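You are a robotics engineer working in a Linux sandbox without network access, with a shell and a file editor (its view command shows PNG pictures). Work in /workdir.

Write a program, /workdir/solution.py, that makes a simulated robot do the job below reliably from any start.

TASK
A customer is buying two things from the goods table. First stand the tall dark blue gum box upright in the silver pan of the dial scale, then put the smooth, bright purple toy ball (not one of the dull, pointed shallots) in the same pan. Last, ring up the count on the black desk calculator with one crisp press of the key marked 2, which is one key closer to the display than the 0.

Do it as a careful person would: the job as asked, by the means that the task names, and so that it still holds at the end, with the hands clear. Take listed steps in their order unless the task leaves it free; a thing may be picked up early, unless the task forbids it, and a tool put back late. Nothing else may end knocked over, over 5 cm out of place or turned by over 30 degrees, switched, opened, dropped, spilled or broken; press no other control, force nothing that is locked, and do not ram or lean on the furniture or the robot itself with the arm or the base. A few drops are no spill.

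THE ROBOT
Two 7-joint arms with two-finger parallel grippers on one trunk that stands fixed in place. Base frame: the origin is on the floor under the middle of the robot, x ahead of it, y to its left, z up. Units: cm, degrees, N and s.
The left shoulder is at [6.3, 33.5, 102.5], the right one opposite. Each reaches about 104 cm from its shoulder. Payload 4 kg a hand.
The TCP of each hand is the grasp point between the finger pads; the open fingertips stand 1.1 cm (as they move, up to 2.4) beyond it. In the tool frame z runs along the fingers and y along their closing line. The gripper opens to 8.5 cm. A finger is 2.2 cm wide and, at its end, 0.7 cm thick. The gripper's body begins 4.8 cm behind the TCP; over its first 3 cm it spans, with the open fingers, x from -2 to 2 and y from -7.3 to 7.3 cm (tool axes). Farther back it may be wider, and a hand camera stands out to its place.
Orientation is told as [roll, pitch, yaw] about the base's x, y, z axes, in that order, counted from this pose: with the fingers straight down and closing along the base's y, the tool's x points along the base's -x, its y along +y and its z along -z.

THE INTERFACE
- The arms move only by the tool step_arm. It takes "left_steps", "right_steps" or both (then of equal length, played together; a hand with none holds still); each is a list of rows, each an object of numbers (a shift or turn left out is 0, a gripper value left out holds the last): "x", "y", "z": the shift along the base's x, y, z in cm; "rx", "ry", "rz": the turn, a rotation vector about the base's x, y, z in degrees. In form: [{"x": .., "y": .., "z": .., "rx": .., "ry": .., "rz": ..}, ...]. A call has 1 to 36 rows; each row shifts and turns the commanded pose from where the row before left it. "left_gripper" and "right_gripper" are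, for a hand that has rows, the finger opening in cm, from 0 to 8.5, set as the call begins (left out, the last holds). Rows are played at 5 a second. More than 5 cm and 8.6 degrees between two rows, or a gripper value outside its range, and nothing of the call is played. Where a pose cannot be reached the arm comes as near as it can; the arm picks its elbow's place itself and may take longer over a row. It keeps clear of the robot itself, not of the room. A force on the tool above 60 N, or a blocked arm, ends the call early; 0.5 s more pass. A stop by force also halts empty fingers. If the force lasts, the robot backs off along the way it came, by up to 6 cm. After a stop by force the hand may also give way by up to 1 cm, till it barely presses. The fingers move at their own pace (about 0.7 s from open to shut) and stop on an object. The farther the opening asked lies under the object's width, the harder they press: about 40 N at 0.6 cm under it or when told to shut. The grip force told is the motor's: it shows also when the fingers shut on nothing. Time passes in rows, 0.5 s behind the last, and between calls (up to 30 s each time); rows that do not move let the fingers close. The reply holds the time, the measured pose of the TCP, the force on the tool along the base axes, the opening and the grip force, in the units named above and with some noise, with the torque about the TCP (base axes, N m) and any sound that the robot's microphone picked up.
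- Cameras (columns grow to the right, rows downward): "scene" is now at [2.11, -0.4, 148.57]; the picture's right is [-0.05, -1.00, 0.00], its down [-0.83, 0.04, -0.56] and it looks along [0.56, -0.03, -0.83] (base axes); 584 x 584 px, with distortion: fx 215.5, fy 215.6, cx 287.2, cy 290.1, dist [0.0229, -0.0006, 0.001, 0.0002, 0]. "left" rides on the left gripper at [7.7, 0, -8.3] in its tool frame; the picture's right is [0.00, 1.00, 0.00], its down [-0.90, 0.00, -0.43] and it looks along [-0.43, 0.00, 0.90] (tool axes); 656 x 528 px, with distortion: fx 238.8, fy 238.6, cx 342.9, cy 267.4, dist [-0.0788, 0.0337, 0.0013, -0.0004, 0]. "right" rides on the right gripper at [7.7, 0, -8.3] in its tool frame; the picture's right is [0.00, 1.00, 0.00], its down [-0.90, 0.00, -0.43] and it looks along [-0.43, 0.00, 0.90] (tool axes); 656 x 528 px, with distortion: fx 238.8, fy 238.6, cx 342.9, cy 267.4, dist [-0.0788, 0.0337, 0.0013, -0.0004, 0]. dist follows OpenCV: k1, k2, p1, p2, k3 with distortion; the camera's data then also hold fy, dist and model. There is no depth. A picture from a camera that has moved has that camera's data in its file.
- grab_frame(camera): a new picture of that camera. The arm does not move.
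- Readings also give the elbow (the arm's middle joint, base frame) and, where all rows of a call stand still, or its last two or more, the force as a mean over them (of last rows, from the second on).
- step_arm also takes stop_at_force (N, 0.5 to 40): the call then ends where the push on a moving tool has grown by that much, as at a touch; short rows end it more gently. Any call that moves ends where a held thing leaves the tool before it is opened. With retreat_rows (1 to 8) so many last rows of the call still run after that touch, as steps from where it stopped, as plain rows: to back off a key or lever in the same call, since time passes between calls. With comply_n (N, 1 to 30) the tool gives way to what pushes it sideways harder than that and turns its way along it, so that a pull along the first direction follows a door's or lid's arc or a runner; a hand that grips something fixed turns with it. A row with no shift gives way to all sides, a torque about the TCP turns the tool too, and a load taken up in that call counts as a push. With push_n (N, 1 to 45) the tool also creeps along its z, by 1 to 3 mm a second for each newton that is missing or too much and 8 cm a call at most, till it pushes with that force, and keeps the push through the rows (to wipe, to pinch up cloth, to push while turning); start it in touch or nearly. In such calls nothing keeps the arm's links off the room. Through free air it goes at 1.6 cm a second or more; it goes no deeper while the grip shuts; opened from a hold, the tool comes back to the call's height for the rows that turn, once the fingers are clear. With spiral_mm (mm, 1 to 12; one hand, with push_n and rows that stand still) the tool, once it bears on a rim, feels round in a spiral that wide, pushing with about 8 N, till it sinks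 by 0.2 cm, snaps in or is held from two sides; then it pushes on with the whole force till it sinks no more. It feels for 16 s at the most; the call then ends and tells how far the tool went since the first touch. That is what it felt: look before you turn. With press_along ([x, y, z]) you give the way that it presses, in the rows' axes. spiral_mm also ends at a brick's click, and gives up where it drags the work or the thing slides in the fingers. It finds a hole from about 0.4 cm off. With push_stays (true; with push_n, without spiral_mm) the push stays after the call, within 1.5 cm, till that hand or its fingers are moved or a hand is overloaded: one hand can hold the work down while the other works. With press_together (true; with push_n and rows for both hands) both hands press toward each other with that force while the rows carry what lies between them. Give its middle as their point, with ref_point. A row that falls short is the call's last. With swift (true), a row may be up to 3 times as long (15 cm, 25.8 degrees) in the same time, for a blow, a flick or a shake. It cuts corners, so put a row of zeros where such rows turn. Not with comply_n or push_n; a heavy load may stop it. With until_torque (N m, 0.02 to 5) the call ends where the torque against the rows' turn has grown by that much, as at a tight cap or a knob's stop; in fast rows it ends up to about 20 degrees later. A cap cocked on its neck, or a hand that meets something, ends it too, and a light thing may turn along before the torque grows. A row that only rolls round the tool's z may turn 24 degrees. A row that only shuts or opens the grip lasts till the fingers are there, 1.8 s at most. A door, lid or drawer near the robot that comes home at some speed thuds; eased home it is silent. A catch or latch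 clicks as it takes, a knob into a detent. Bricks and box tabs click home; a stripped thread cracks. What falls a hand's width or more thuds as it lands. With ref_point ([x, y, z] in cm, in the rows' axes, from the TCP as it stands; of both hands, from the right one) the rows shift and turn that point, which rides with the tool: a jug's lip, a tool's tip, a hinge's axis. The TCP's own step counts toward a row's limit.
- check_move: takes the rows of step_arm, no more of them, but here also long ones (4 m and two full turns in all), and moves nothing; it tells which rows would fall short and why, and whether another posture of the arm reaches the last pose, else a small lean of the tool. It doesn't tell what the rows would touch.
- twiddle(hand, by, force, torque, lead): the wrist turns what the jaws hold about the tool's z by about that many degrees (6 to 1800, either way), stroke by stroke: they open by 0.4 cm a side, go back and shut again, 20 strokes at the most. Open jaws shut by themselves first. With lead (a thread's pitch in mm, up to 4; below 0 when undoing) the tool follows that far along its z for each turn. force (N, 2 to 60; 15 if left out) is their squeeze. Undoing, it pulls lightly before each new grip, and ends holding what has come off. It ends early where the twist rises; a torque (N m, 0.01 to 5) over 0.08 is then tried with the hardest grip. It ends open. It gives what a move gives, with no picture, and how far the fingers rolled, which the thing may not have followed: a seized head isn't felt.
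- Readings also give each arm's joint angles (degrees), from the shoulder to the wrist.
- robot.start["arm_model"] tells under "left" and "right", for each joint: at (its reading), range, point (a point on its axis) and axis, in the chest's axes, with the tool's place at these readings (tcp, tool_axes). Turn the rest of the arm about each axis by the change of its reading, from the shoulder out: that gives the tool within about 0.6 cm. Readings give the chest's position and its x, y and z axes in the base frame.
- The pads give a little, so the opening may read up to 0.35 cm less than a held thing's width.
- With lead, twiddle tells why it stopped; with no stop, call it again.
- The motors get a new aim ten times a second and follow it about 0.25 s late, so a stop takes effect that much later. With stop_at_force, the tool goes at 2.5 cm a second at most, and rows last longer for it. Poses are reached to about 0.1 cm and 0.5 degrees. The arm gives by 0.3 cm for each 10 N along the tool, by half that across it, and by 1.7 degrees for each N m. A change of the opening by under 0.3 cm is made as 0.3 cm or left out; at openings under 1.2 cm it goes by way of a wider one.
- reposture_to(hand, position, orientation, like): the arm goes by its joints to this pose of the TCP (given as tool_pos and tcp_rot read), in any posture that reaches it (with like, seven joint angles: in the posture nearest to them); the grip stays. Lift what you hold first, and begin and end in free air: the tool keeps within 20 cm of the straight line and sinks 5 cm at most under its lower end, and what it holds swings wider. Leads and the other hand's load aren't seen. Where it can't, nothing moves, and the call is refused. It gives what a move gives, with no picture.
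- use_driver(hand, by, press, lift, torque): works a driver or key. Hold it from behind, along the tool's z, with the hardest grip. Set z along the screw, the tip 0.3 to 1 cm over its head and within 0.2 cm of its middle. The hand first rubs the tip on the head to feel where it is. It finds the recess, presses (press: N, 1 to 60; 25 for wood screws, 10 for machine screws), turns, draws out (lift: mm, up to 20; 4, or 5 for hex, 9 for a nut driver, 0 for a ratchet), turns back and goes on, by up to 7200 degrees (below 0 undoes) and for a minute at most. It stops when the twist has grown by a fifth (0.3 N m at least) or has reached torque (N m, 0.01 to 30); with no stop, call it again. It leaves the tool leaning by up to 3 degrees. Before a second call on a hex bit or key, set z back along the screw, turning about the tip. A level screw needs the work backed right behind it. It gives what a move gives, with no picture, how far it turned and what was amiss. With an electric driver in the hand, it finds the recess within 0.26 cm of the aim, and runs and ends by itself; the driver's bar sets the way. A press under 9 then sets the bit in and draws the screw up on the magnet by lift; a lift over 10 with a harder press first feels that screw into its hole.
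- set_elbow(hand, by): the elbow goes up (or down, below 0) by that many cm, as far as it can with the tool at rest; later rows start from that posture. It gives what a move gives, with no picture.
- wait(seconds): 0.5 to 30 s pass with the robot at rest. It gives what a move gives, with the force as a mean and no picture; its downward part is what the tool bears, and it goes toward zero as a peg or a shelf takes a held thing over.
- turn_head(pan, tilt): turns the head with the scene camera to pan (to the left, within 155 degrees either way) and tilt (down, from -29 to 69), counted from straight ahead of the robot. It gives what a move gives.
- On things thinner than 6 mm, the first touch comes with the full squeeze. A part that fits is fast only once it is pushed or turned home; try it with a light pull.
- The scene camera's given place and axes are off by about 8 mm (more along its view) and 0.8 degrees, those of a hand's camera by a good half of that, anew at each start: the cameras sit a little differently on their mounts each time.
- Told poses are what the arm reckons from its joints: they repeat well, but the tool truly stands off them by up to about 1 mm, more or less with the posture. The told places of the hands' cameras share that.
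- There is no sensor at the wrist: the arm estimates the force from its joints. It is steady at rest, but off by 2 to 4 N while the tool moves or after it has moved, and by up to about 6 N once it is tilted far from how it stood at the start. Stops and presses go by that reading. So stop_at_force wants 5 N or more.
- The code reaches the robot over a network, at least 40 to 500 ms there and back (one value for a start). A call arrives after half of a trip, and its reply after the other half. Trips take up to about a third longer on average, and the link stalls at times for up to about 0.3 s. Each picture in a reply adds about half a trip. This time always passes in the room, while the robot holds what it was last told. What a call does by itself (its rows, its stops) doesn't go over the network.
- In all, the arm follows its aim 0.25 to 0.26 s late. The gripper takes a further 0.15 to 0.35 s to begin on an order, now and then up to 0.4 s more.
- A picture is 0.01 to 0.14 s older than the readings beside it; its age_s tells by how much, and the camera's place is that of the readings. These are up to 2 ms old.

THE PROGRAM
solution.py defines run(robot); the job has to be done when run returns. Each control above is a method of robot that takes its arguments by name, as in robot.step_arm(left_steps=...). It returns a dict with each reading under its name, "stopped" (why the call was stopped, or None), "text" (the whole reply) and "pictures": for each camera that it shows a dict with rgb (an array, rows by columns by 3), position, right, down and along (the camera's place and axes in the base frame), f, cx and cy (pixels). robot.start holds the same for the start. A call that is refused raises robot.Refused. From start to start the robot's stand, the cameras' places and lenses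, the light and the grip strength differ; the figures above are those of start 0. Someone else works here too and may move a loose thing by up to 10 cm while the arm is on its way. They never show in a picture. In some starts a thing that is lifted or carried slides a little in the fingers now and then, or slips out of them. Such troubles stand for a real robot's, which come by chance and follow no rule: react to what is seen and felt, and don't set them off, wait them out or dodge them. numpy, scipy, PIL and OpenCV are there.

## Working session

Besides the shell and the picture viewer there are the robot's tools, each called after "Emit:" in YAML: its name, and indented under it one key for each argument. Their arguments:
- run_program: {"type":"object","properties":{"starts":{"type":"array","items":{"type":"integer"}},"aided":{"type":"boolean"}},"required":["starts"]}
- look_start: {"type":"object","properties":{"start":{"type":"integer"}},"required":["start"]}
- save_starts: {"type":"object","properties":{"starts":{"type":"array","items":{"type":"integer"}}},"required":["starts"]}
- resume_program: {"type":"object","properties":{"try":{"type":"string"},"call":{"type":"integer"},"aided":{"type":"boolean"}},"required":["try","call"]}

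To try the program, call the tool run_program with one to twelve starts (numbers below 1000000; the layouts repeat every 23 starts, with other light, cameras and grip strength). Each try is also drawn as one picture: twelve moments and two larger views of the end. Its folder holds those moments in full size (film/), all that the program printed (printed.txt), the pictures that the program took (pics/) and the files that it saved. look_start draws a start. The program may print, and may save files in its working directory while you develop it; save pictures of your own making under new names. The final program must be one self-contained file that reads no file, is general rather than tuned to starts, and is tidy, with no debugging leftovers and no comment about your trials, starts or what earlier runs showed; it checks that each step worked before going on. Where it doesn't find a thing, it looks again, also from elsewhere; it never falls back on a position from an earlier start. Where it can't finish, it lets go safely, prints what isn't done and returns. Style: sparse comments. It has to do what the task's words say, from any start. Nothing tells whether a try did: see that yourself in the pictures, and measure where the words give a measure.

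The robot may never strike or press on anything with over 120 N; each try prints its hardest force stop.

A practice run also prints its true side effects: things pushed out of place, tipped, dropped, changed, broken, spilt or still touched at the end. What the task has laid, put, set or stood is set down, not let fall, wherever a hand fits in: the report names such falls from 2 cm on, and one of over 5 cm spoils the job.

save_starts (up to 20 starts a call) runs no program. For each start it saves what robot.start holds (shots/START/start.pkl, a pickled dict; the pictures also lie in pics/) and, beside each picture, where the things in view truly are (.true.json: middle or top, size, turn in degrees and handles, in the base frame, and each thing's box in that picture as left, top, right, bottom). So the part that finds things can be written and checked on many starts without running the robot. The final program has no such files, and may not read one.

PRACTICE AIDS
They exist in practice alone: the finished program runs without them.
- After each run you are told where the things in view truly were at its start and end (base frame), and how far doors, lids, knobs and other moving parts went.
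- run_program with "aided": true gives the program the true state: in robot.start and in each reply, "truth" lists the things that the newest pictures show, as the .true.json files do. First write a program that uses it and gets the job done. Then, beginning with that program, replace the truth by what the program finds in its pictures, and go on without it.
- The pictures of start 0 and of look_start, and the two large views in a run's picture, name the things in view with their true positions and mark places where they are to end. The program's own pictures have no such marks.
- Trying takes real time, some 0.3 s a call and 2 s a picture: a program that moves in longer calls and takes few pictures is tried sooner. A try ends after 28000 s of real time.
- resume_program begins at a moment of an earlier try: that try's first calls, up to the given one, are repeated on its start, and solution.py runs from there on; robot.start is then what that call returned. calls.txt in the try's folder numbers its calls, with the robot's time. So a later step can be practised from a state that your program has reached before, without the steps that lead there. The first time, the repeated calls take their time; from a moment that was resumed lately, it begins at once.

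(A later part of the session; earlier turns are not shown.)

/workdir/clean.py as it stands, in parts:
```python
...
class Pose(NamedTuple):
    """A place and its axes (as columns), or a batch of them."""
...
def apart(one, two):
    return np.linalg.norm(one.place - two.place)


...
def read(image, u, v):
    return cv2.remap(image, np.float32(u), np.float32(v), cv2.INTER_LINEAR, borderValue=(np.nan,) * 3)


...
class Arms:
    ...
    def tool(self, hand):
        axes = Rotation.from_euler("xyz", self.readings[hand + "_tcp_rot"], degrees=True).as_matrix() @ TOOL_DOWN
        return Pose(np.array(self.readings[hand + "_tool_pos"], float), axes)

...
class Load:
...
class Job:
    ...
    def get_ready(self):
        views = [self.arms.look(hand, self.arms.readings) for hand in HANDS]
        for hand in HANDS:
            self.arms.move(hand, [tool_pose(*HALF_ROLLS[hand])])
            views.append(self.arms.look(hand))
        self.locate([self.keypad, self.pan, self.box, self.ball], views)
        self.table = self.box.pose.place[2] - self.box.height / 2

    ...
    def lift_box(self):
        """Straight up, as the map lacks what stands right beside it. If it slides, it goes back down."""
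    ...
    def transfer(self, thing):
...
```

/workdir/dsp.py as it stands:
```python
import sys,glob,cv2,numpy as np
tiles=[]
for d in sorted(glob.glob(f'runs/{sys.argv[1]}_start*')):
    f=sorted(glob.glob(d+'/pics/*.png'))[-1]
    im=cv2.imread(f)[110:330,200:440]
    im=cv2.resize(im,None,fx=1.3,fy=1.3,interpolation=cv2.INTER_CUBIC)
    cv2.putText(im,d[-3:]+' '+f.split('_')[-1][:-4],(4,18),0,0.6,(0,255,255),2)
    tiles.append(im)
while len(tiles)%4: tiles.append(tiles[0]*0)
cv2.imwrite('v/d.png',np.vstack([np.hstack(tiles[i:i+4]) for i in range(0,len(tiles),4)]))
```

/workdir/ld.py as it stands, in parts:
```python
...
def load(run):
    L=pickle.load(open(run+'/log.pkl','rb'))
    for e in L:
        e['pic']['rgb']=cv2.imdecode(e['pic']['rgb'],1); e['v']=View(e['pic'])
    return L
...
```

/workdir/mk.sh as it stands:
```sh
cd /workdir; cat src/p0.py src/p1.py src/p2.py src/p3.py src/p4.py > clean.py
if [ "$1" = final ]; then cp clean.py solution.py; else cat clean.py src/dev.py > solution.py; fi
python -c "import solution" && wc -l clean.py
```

Emit:
run_program:
  starts: [500,501,502,503,504,505,506,507,508,509,510,511]

```text
start 500: the program ran to its end; ended at 215 s after 124 calls; force stops 0; side effects: none; picture: runs/048_start500/film.png
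truly, at the start (base frame, cm): mint gum box middle [80.4, 1.7, 69.7], turned -126.0 degrees; scale pan middle [73.0, -17.0, 89.7], turned -128.0 degrees; toy ball middle [57.1, -14.2, 63.2], turned -130.0 degrees; calculator two key middle [81.2, 22.6, 63.4], slid to -0.0 (shut 0.0, open 0.2); price card middle [73.0, -17.0, 87.4], its own corners [[72.3, -11.8, 87.3], [68.6, -20.0, 87.3], [73.7, -22.3, 87.3], [77.4, -14.1, 87.3]], 100% lying open
truly, at the end (base frame, cm): mint gum box middle [73.5, -16.6, 95.6], turned -125.0 degrees; scale pan middle [73.0, -17.0, 89.6], turned -128.0 degrees; toy ball middle [70.2, -20.9, 89.0], turned -133.0 degrees; calculator two key middle [81.2, 22.6, 63.4], slid to -0.0 (shut 0.0, open 0.2)
truly, parts that move: calculator two key slides from 0 (shut) to 2 (open) mm: -0 at the start, -0 to -0 on the way, -0 at the end; scale needle turns from -60 (shut) to 420 (open) degrees: -0.1 at the start, -0.1 to 16.6 on the way, 11.1 at the end; calculator clear key slides from 0 (shut) to 2 (open) mm: -0 at the start, -0 to -0 on the way, -0 at the end; calculator zero key slides from 0 (shut) to 2 (open) mm: -0 at the start, -0 to -0 on the way, -0 at the end; calculator plus key slides from 0 (shut) to 2 (open) mm: -0 at the start, -0 to -0 on the way, -0 at the end; calculator equals key slides from 0 (shut) to 2 (open) mm: -0 at the start, -0 to -0 on the way, -0 at the end; scale platform slides from -2 (shut) to 16 (open) mm: -0 at the start, -0 to -0 on the way, -0 at the end; zero screw turns from -90 (shut) to 90 (open) degrees: -0 at the start, -0 to -0 on the way, -0 at the end

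start 501: the program ran to its end; ended at 242 s after 124 calls; force stops 0; side effects: none; picture: runs/048_start501/film.png
truly, at the start (base frame, cm): mint gum box middle [82.1, -4.1, 69.7], turned -135.0 degrees; scale pan middle [72.1, -21.5, 89.7], turned -137.0 degrees; toy ball middle [56.7, -16.4, 63.2], turned -139.0 degrees; calculator two key middle [86.1, 16.4, 63.4], slid to -0.0 (shut 0.0, open 0.2)
truly, at the end (base frame, cm): mint gum box middle [72.7, -21.1, 95.6], turned -133.0 degrees; scale pan middle [72.1, -21.5, 89.6], turned -137.0 degrees; toy ball middle [67.7, -25.9, 89.0], turned -161.0 degrees; calculator two key middle [86.1, 16.4, 63.4], slid to -0.0 (shut 0.0, open 0.2); price card middle [72.2, -21.4, 87.3], its own corners [[72.2, -16.1, 87.3], [67.4, -23.7, 87.3], [72.2, -26.7, 87.3], [77.0, -19.1, 87.3]], 100% lying open
truly, parts that move: calculator two key slides from 0 (shut) to 2 (open) mm: -0 at the start, -0 to -0 on the way, -0 at the end; scale needle turns from -60 (shut) to 420 (open) degrees: -0.1 at the start, -0.1 to 15.2 on the way, 11 at the end; calculator clear key slides from 0 (shut) to 2 (open) mm: -0 at the start, -0 to -0 on the way, -0 at the end; calculator zero key slides from 0 (shut) to 2 (open) mm: -0 at the start, -0 to -0 on the way, -0 at the end; calculator one key slides from 0 (shut) to 2 (open) mm: -0 at the start, -0 to -0 on the way, -0 at the end; calculator plus key slides from 0 (shut) to 2 (open) mm: -0 at the start, -0 to -0 on the way, -0 at the end; calculator equals key slides from 0 (shut) to 2 (open) mm: -0 at the start, -0 to -0 on the way, -0 at the end; scale platform slides from -2 (shut) to 16 (open) mm: -0 at the start, -0 to -0 on the way, -0 at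 the end

start 502: the program ran to its end; ended at 206 s after 122 calls; force stops 0; side effects: none; picture: runs/048_start502/film.png
truly, at the start (base frame, cm): mint gum box middle [79.0, -9.3, 69.7], turned -135.0 degrees; scale pan middle [69.1, -26.7, 89.7], turned -137.0 degrees; toy ball middle [53.7, -21.6, 63.2], turned -139.0 degrees; calculator two key middle [82.9, 11.3, 63.4], slid to -0.0 (shut 0.0, open 0.2)
truly, at the end (base frame, cm): mint gum box middle [69.7, -26.3, 95.6], turned -134.0 degrees; scale pan middle [69.1, -26.7, 89.6], turned -137.0 degrees; toy ball middle [65.3, -29.6, 89.0], turned -150.0 degrees; calculator two key middle [82.9, 11.3, 63.4], slid to -0.0 (shut 0.0, open 0.2); price card middle [69.2, -26.8, 87.3], its own corners [[69.2, -21.5, 87.3], [64.4, -29.1, 87.3], [69.1, -32.1, 87.3], [73.9, -24.5, 87.3]], 100% lying open; zero screw middle [75.4, -33.4, 78.4], turned to -0.0 degrees (shut -90.0, open 90.0)
truly, parts that move: calculator two key slides from 0 (shut) to 2 (open) mm: -0 at the start, -0 to -0 on the way, -0 at the end; scale needle turns from -60 (shut) to 420 (open) degrees: -0.1 at the start, -0.1 to 16.9 on the way, 11.1 at the end; calculator clear key slides from 0 (shut) to 2 (open) mm: -0 at the start, -0 to -0 on the way, -0 at the end; calculator one key slides from 0 (shut) to 2 (open) mm: -0 at the start, -0 to -0 on the way, -0 at the end; calculator zero key slides from 0 (shut) to 2 (open) mm: -0 at the start, -0 to -0 on the way, -0 at the end; calculator four key slides from 0 (shut) to 2 (open) mm: -0 at the start, -0 to -0 on the way, -0 at the end; calculator equals key slides from 0 (shut) to 2 (open) mm: -0 at the start, -0 to -0 on the way, -0 at the end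; calculator plus key slides from 0 (shut) to 2 (open) mm: -0 at the start, -0 to -0 on the way, -0 at the end

start 503: the program ran to its end; ended at 232 s after 124 calls; force stops 0; side effects: none; picture: runs/048_start503/film.png
truly, at the start (base frame, cm): mint gum box middle [83.0, -7.9, 69.7], turned -136.0 degrees; scale pan middle [72.6, -25.2, 89.7], turned -138.0 degrees; toy ball middle [57.3, -19.8, 63.2], turned -140.0 degrees; calculator two key middle [87.2, 12.6, 63.4], slid to -0.0 (shut 0.0, open 0.2)
truly, at the end (base frame, cm): mint gum box middle [73.2, -24.7, 95.6], turned -134.0 degrees; scale pan middle [72.6, -25.2, 89.6], turned -138.0 degrees; toy ball middle [69.3, -28.8, 89.0], turned -143.0 degrees; calculator two key middle [87.3, 12.6, 63.4], slid to -0.0 (shut 0.0, open 0.2); price card middle [72.5, -25.1, 87.3], its own corners [[72.7, -19.9, 87.3], [67.7, -27.3, 87.3], [72.3, -30.4, 87.3], [77.3, -23.0, 87.3]], 100% lying open
truly, parts that move: calculator two key slides from 0 (shut) to 2 (open) mm: -0 at the start, -0 to -0 on the way, -0 at the end; scale needle turns from -60 (shut) to 420 (open) degrees: -0.1 at the start, -0.1 to 16.4 on the way, 11 at the end; calculator clear key slides from 0 (shut) to 2 (open) mm: -0 at the start, -0 to -0 on the way, -0 at the end; calculator zero key slides from 0 (shut) to 2 (open) mm: -0 at the start, -0 to -0 on the way, -0 at the end; calculator one key slides from 0 (shut) to 2 (open) mm: -0 at the start, -0 to -0 on the way, -0 at the end; calculator plus key slides from 0 (shut) to 2 (open) mm: -0 at the start, -0 to -0 on the way, -0 at the end; calculator equals key slides from 0 (shut) to 2 (open) mm: -0 at the start, -0 to -0 on the way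, -0 at the end; scale platform slides from -2 (shut) to 16 (open) mm: -0 at the start, -0 to -0 on the way, -0 at the end

start 504: the program ran to its end; ended at 257 s after 121 calls; force stops 0; side effects: none; picture: runs/048_start504/film.png
truly, at the start (base frame, cm): mint gum box middle [81.7, -10.0, 69.7], turned -138.0 degrees; scale pan middle [70.8, -26.9, 89.7], turned -140.0 degrees; toy ball middle [55.7, -21.0, 63.2], turned -142.0 degrees; calculator two key middle [86.6, 10.3, 63.4], slid to -0.0 (shut 0.0, open 0.2); price card middle [70.8, -26.9, 87.4], its own corners [[71.1, -21.6, 87.3], [65.9, -28.9, 87.3], [70.4, -32.2, 87.3], [75.7, -24.9, 87.3]], 100% lying open
truly, at the end (base frame, cm): mint gum box middle [71.2, -26.5, 95.6], turned -138.0 degrees; scale pan middle [70.8, -26.9, 89.6], turned -140.0 degrees; toy ball middle [66.3, -30.9, 89.0], turned -161.0 degrees; calculator two key middle [86.6, 10.3, 63.4], slid to -0.0 (shut 0.0, open 0.2); price card middle [70.7, -26.9, 87.3], its own corners [[71.1, -21.6, 87.3], [65.8, -28.9, 87.3], [70.4, -32.2, 87.3], [75.6, -24.9, 87.3]], 100% lying open; zero screw middle [76.7, -34.0, 78.4], turned to -0.0 degrees (shut -90.0, open 90.0)
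truly, parts that move: calculator two key slides from 0 (shut) to 2 (open) mm: -0 at the start, -0 to -0 on the way, -0 at the end; scale needle turns from -60 (shut) to 420 (open) degrees: -0.1 at the start, -0.1 to 16.7 on the way, 11 at the end; calculator clear key slides from 0 (shut) to 2 (open) mm: -0 at the start, -0 to -0 on the way, -0 at the end; calculator one key slides from 0 (shut) to 2 (open) mm: -0 at the start, -0 to -0 on the way, -0 at the end; calculator zero key slides from 0 (shut) to 2 (open) mm: -0 at the start, -0 to -0 on the way, -0 at the end; calculator plus key slides from 0 (shut) to 2 (open) mm: -0 at the start, -0 to -0 on the way, -0 at the end; calculator equals key slides from 0 (shut) to 2 (open) mm: -0 at the start, -0 to -0 on the way, -0 at the end; scale platform slides from -2 (shut) to 16 (open) mm: -0 at the start, -0 to -0 on the way, -0 at the end

start 505: the program ran to its end; ended at 241 s after 124 calls; force stops 0; side effects: none; picture: runs/048_start505/film.png
truly, at the start (base frame, cm): mint gum box middle [80.4, -3.0, 69.7], turned -132.0 degrees; scale pan middle [71.3, -20.9, 89.7], turned -134.0 degrees; toy ball middle [55.6, -16.6, 63.2], turned -136.0 degrees; calculator two key middle [83.2, 17.8, 63.4], slid to -0.0 (shut 0.0, open 0.2); price card middle [71.3, -20.9, 87.4], its own corners [[71.1, -15.6, 87.3], [66.6, -23.4, 87.3], [71.5, -26.2, 87.3], [75.9, -18.4, 87.3]], 100% lying open
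truly, at the end (base frame, cm): mint gum box middle [71.9, -20.4, 95.6], turned -131.0 degrees; scale pan middle [71.3, -20.9, 89.6], turned -134.0 degrees; toy ball middle [68.3, -23.8, 89.0], turned -147.0 degrees; calculator two key middle [83.3, 17.8, 63.4], slid to -0.0 (shut 0.0, open 0.2); price card middle [71.4, -20.9, 87.3], its own corners [[71.2, -15.6, 87.3], [66.7, -23.4, 87.3], [71.6, -26.2, 87.3], [76.0, -18.4, 87.3]], 100% lying open
truly, parts that move: calculator two key slides from 0 (shut) to 2 (open) mm: -0 at the start, -0 to -0 on the way, -0 at the end; scale needle turns from -60 (shut) to 420 (open) degrees: -0.1 at the start, -0.1 to 16.2 on the way, 11 at the end; calculator clear key slides from 0 (shut) to 2 (open) mm: -0 at the start, -0 to -0 on the way, -0 at the end; calculator zero key slides from 0 (shut) to 2 (open) mm: -0 at the start, -0 to -0 on the way, -0 at the end; calculator one key slides from 0 (shut) to 2 (open) mm: -0 at the start, -0 to -0 on the way, -0 at the end; calculator plus key slides from 0 (shut) to 2 (open) mm: -0 at the start, -0 to -0 on the way, -0 at the end; calculator equals key slides from 0 (shut) to 2 (open) mm: -0 at the start, -0 to -0 on the way, -0 at the end; scale platform slides from -2 (shut) to 16 (open) mm: -0 at the start, -0 to -0 on the way, -0 at the end

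start 506: the program ran to its end; ended at 218 s after 125 calls; force stops 0; side effects: none; picture: runs/048_start506/film.png
truly, at the start (base frame, cm): mint gum box middle [82.4, -4.3, 69.7], turned -130.0 degrees; scale pan middle [73.8, -22.4, 89.7], turned -132.0 degrees; toy ball middle [58.0, -18.5, 63.2], turned -134.0 degrees; calculator two key middle [84.6, 16.6, 63.4], slid to -0.0 (shut 0.0, open 0.2)
truly, at the end (base frame, cm): mint gum box middle [74.2, -22.0, 95.6], turned -128.0 degrees; scale pan middle [73.8, -22.4, 89.6], turned -132.0 degrees; toy ball middle [70.1, -27.1, 89.0], turned -155.0 degrees; calculator two key middle [84.6, 16.5, 63.4], slid to -0.0 (shut 0.0, open 0.2); price card middle [73.8, -22.4, 87.3], its own corners [[73.5, -17.1, 87.3], [69.2, -25.0, 87.3], [74.2, -27.7, 87.3], [78.4, -19.7, 87.3]], 100% lying open
truly, parts that move: calculator two key slides from 0 (shut) to 2 (open) mm: -0 at the start, -0 to -0 on the way, -0 at the end; scale needle turns from -60 (shut) to 420 (open) degrees: -0.1 at the start, -0.1 to 17.9 on the way, 11 at the end; calculator clear key slides from 0 (shut) to 2 (open) mm: -0 at the start, -0 to -0 on the way, -0 at the end; calculator zero key slides from 0 (shut) to 2 (open) mm: -0 at the start, -0 to -0 on the way, -0 at the end; calculator plus key slides from 0 (shut) to 2 (open) mm: -0 at the start, -0 to -0 on the way, -0 at the end; calculator equals key slides from 0 (shut) to 2 (open) mm: -0 at the start, -0 to -0 on the way, -0 at the end; scale platform slides from -2 (shut) to 16 (open) mm: -0 at the start, -0 to -0 on the way, -0 at the end; zero screw turns from -90 (shut) to 90 (open) degrees: -0 at the start, -0 to -0 on the way, -0 at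 the end

start 507: the program ran to its end; ended at 246 s after 122 calls; force stops 0; side effects: none; picture: runs/048_start507/film.png
truly, at the start (base frame, cm): mint gum box middle [79.9, -3.7, 69.7], turned -131.0 degrees; scale pan middle [71.1, -21.8, 89.7], turned -133.0 degrees; toy ball middle [55.4, -17.7, 63.2], turned -135.0 degrees; calculator two key middle [82.3, 17.1, 63.4], slid to -0.0 (shut 0.0, open 0.2); price card middle [71.1, -21.8, 87.4], its own corners [[70.8, -16.5, 87.3], [66.5, -24.4, 87.3], [71.4, -27.1, 87.3], [75.7, -19.2, 87.3]], 100% lying open
truly, at the end (base frame, cm): mint gum box middle [71.6, -21.5, 95.6], turned -130.0 degrees; scale pan middle [71.1, -21.8, 89.6], turned -133.0 degrees; toy ball middle [68.1, -25.7, 89.0], turned -139.0 degrees; calculator two key middle [82.3, 17.1, 63.4], slid to -0.0 (shut 0.0, open 0.2); price card middle [71.2, -21.8, 87.3], its own corners [[70.9, -16.5, 87.3], [66.5, -24.4, 87.3], [71.4, -27.1, 87.3], [75.8, -19.2, 87.3]], 100% lying open
truly, parts that move: calculator two key slides from 0 (shut) to 2 (open) mm: -0 at the start, -0 to -0 on the way, -0 at the end; scale needle turns from -60 (shut) to 420 (open) degrees: -0.1 at the start, -0.1 to 17.2 on the way, 11 at the end; calculator clear key slides from 0 (shut) to 2 (open) mm: -0 at the start, -0 to -0 on the way, -0 at the end; calculator zero key slides from 0 (shut) to 2 (open) mm: -0 at the start, -0 to -0 on the way, -0 at the end; calculator one key slides from 0 (shut) to 2 (open) mm: -0 at the start, -0 to -0 on the way, -0 at the end; calculator plus key slides from 0 (shut) to 2 (open) mm: -0 at the start, -0 to -0 on the way, -0 at the end; calculator equals key slides from 0 (shut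) to 2 (open) mm: -0 at the start, -0 to -0 on the way, -0 at the end; scale platform slides from -2 (shut) to 16 (open) mm: -0 at the start, -0 to -0 on the way, -0 at the end

start 508: the program ran to its end; ended at 240 s after 126 calls; force stops 0; side effects: none; picture: runs/048_start508/film.png
truly, at the start (base frame, cm): mint gum box middle [82.3, -2.1, 69.7], turned -133.0 degrees; scale pan middle [72.9, -19.8, 89.7], turned -135.0 degrees; toy ball middle [57.4, -15.2, 63.2], turned -137.0 degrees; calculator two key middle [85.5, 18.6, 63.4], slid to -0.0 (shut 0.0, open 0.2); price card middle [72.9, -19.8, 87.4], its own corners [[72.8, -14.5, 87.3], [68.2, -22.3, 87.3], [73.0, -25.1, 87.3], [77.7, -17.4, 87.3]], 100% lying open
truly, at the end (base frame, cm): mint gum box middle [73.3, -19.4, 95.6], turned -131.0 degrees; scale pan middle [72.9, -19.8, 89.6], turned -135.0 degrees; toy ball middle [69.6, -23.0, 89.0], turned -145.0 degrees; calculator two key middle [85.6, 18.6, 63.4], slid to -0.0 (shut 0.0, open 0.2); price card middle [72.8, -19.8, 87.3], its own corners [[72.7, -14.5, 87.3], [68.1, -22.3, 87.3], [72.9, -25.1, 87.3], [77.5, -17.4, 87.3]], 100% lying open
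truly, parts that move: calculator two key slides from 0 (shut) to 2 (open) mm: -0 at the start, -0 to -0 on the way, -0 at the end; scale needle turns from -60 (shut) to 420 (open) degrees: -0.1 at the start, -0.1 to 16.6 on the way, 11.1 at the end; calculator clear key slides from 0 (shut) to 2 (open) mm: -0 at the start, -0 to -0 on the way, -0 at the end; calculator zero key slides from 0 (shut) to 2 (open) mm: -0 at the start, -0 to -0 on the way, -0 at the end; calculator plus key slides from 0 (shut) to 2 (open) mm: -0 at the start, -0 to -0 on the way, -0 at the end; calculator equals key slides from 0 (shut) to 2 (open) mm: -0 at the start, -0 to -0 on the way, -0 at the end; scale platform slides from -2 (shut) to 16 (open) mm: -0 at the start, -0 to -0 on the way, -0 at the end; zero screw turns from -90 (shut) to 90 (open) degrees: -0 at the start, -0 to -0 on the way, -0 at the end

start 509: the program ran to its end; ended at 218 s after 125 calls; force stops 0; side effects: none; picture: runs/048_start509/film.png
truly, at the start (base frame, cm): mint gum box middle [82.3, 5.5, 69.7], turned -125.0 degrees; scale pan middle [75.5, -13.4, 89.7], turned -127.0 degrees; toy ball middle [59.5, -11.1, 63.2], turned -129.0 degrees; calculator two key middle [82.5, 26.5, 63.4], slid to -0.0 (shut 0.0, open 0.2)
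truly, at the end (base frame, cm): mint gum box middle [75.9, -12.9, 95.6], turned -121.0 degrees; scale pan middle [75.6, -13.4, 89.6], turned -127.0 degrees; toy ball middle [72.3, -18.6, 89.0], turned -146.0 degrees; calculator two key middle [82.5, 26.5, 63.4], slid to -0.0 (shut 0.0, open 0.2)
truly, parts that move: calculator two key slides from 0 (shut) to 2 (open) mm: -0 at the start, -0 to -0 on the way, -0 at the end; scale needle turns from -60 (shut) to 420 (open) degrees: -0.1 at the start, -0.1 to 16.1 on the way, 11 at the end; calculator plus key slides from 0 (shut) to 2 (open) mm: -0 at the start, -0 to -0 on the way, -0 at the end; scale platform slides from -2 (shut) to 16 (open) mm: -0 at the start, -0 to -0 on the way, -0 at the end; calculator zero key slides from 0 (shut) to 2 (open) mm: -0 at the start, -0 to -0 on the way, -0 at the end; calculator clear key slides from 0 (shut) to 2 (open) mm: -0 at the start, -0 to -0 on the way, -0 at the end; calculator minus key slides from 0 (shut) to 2 (open) mm: -0 at the start, -0 to -0 on the way, -0 at the end; calculator equals key slides from 0 (shut) to 2 (open) mm: -0 at the start, -0 to -0 on the way, -0 at the end

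start 510: the program ran to its end; ended at 267 s after 124 calls; force stops 0; side effects: none; picture: runs/048_start510/film.png
truly, at the start (base frame, cm): mint gum box middle [79.8, 2.5, 69.7], turned -127.0 degrees; scale pan middle [72.2, -16.1, 89.7], turned -129.0 degrees; toy ball middle [56.3, -13.1, 63.2], turned -131.0 degrees; calculator two key middle [80.9, 23.4, 63.4], slid to -0.0 (shut 0.0, open 0.2); price card middle [72.2, -16.1, 87.4], its own corners [[71.6, -10.8, 87.3], [67.8, -19.0, 87.3], [72.9, -21.4, 87.3], [76.7, -13.2, 87.3]], 100% lying open
truly, at the end (base frame, cm): mint gum box middle [72.6, -15.6, 95.6], turned -125.0 degrees; scale pan middle [72.2, -16.1, 89.6], turned -129.0 degrees; toy ball middle [69.5, -20.1, 89.0], turned -135.0 degrees; calculator two key middle [81.0, 23.4, 63.4], slid to -0.0 (shut 0.0, open 0.2)
truly, parts that move: calculator two key slides from 0 (shut) to 2 (open) mm: -0 at the start, -0 to -0 on the way, -0 at the end; scale needle turns from -60 (shut) to 420 (open) degrees: -0.1 at the start, -0.1 to 16.9 on the way, 11 at the end; calculator zero key slides from 0 (shut) to 2 (open) mm: -0 at the start, -0 to -0 on the way, -0 at the end; calculator clear key slides from 0 (shut) to 2 (open) mm: -0 at the start, -0 to -0 on the way, -0 at the end; calculator plus key slides from 0 (shut) to 2 (open) mm: -0 at the start, -0 to -0 on the way, -0 at the end; calculator equals key slides from 0 (shut) to 2 (open) mm: -0 at the start, -0 to -0 on the way, -0 at the end; scale platform slides from -2 (shut) to 16 (open) mm: -0 at the start, -0 to -0 on the way, -0 at the end; zero screw turns from -90 (shut) to 90 (open) degrees: -0 at the start, -0 to -0 on the way, -0 at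 the end

start 511: the program ran to its end; ended at 212 s after 125 calls; force stops 0; side effects: none; picture: runs/048_start511/film.png
truly, at the start (base frame, cm): mint gum box middle [80.5, 0.8, 69.7], turned -129.0 degrees; scale pan middle [72.4, -17.6, 89.7], turned -131.0 degrees; toy ball middle [56.6, -14.2, 63.2], turned -133.0 degrees; calculator two key middle [82.2, 21.6, 63.4], slid to -0.0 (shut 0.0, open 0.2)
truly, at the end (base frame, cm): mint gum box middle [72.9, -17.1, 95.6], turned -128.0 degrees; scale pan middle [72.4, -17.6, 89.6], turned -131.0 degrees; toy ball middle [69.1, -20.9, 89.0], turned -140.0 degrees; calculator two key middle [82.2, 21.6, 63.4], slid to -0.0 (shut 0.0, open 0.2); price card middle [72.4, -17.6, 87.3], its own corners [[71.9, -12.3, 87.3], [67.8, -20.4, 87.3], [72.9, -22.9, 87.3], [76.9, -14.8, 87.3]], 100% lying open
truly, parts that move: calculator two key slides from 0 (shut) to 2 (open) mm: -0 at the start, -0 to -0 on the way, -0 at the end; scale needle turns from -60 (shut) to 420 (open) degrees: -0.1 at the start, -0.1 to 16.5 on the way, 11 at the end; calculator clear key slides from 0 (shut) to 2 (open) mm: -0 at the start, -0 to -0 on the way, -0 at the end; calculator zero key slides from 0 (shut) to 2 (open) mm: -0 at the start, -0 to -0 on the way, -0 at the end; calculator equals key slides from 0 (shut) to 2 (open) mm: -0 at the start, -0 to -0 on the way, -0 at the end; calculator plus key slides from 0 (shut) to 2 (open) mm: -0 at the start, -0 to -0 on the way, -0 at the end; scale platform slides from -2 (shut) to 16 (open) mm: -0 at the start, -0 to -0 on the way, -0 at the end; zero screw turns from -90 (shut) to 90 (open) degrees: -0 at the start, -0 to -0 on the way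, -0 at the end
```

```bash
cd /workdir && export OMP_NUM_THREADS=1 OPENBLAS_NUM_THREADS=1 && cp solution.py good_048.py && python dsp.py 048 && cat runs/048*/printed.txt | wc -c && python - <<'E'
import pickle,base64,zlib,numpy as np
import clean as C
rec=pickle.load(open('runs/045_start118/rec.pkl','rb'))
def un(r):
    return dict(r,pictures={c:dict(p,rgb=C.cv2.imdecode(p['rgb'],1)) for c,p in r['pictures'].items()})
class Done(Exception): pass
class R:
    Refused=KeyError; start=un(rec[0][2]); i=0
    def __getattr__(s,n):
        def f(**kw):
            R.i+=1
            if R.i>52: raise Done
            assert rec[R.i][0]==n,(R.i,n)
            return un(rec[R.i][2])
        return f
j=C.Job(R())
try: j.get_ready(); j.transfer(j.box)
except Done: pass
L=lambda p:[p.place.tolist(),p.axes.tolist()]
cal={h:[np.asarray(a).tolist() for a in v] for h,v in j.arms.calibration.items()}
open('solution.py','w').write(open('clean.py').read()+f'''

def run(robot):
    j = Job(robot); P = lambda a: Pose(*map(np.array, a))
    j.arms.calibration = {{h: tuple(map(np.array, v)) for h, v in {cal}.items()}}
    j.box.pose = P({L(j.box.pose)})
    j.load = Load("left", j.box, P({L(j.load.source)}), P({L(j.load.grip)}))
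    check = j.check_load
    def spy():
        g = j.load.grip; check(); print("tool z", j.arms.tool("left").place[2], "slide seen", round(apart(g, j.load.grip), 1))
    j.check_load = spy
    try: j.lift_box()
    except Setback as e: print(e)
''')
E
```

```text
0
```

Emit:
resume_program:
  try: "045_start118"
  call: 52

```text
start 118: the program ran to its end; ended at 115 s after 5 calls; force stops 0; side effects: none; picture: runs/049_start118/film.png
truly, at the start (base frame, cm): mint gum box middle [82.3, 5.5, 69.7], turned -125.0 degrees; scale pan middle [75.5, -13.4, 89.7], turned -127.0 degrees; toy ball middle [59.5, -11.1, 63.2], turned -129.0 degrees; calculator two key middle [82.5, 26.5, 63.4], slid to -0.0 (shut 0.0, open 0.2); price card middle [75.5, -13.4, 87.4], its own corners [[74.7, -8.2, 87.3], [71.2, -16.5, 87.3], [76.4, -18.6, 87.3], [79.9, -10.3, 87.3]], 100% lying open
truly, at the end (base frame, cm): mint gum box middle [81.8, 6.0, 69.7], turned -125.0 degrees; scale pan middle [75.5, -13.4, 89.7], turned -127.0 degrees; toy ball middle [59.5, -11.1, 63.2], turned -129.0 degrees; soap carton middle [79.4, 14.7, 65.0], turned -117.0 degrees; ginger jar middle [89.0, -3.7, 72.1], turned -129.0 degrees; vanilla sugar pouch middle [72.0, 9.0, 62.3]; ginger jar lid middle [89.0, -3.7, 81.6], turned -129.0 degrees; jug middle [62.2, 3.3, 71.4], turned -17.0 degrees; shallot middle [73.7, 17.7, 62.9], turned 81.0 degrees; scale needle middle [68.8, -7.4, 74.3], turned to -0.1 degrees (shut -60.0, open 420.0); calculator plus key middle [85.0, 20.7, 63.4], slid to -0.0 (shut 0.0, open 0.2); shallot middle [67.4, 15.4, 63.1], turned 11.0 degrees; calculator equals key middle [82.9, 22.4, 63.4], slid to -0.0 (shut 0.0, open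 0.2); shallot middle [69.7, 18.4, 63.0], turned -59.0 degrees; shallot middle [72.1, 21.3, 62.9], turned -129.0 degrees; calculator zero key middle [80.7, 24.2, 63.4], slid to -0.0 (shut 0.0, open 0.2)
truly, parts that move: calculator two key slides from 0 (shut) to 2 (open) mm: -0 at the start, -0 to -0 on the way, -0 at the end; scale needle turns from -60 (shut) to 420 (open) degrees: -0.1 at the start, -0.1 to -0.1 on the way, -0.1 at the end; calculator plus key slides from 0 (shut) to 2 (open) mm: -0 at the start, -0 to -0 on the way, -0 at the end; calculator equals key slides from 0 (shut) to 2 (open) mm: -0 at the start, -0 to -0 on the way, -0 at the end; calculator zero key slides from 0 (shut) to 2 (open) mm: -0 at the start, -0 to -0 on the way, -0 at the end
tool z 76.16 slide seen 5.0
the gum box slides in the fingers
```

```bash
cd /workdir && sh mk.sh final && cmp solution.py good_048.py && echo restored
```

```text
1248 clean.py
restored
```

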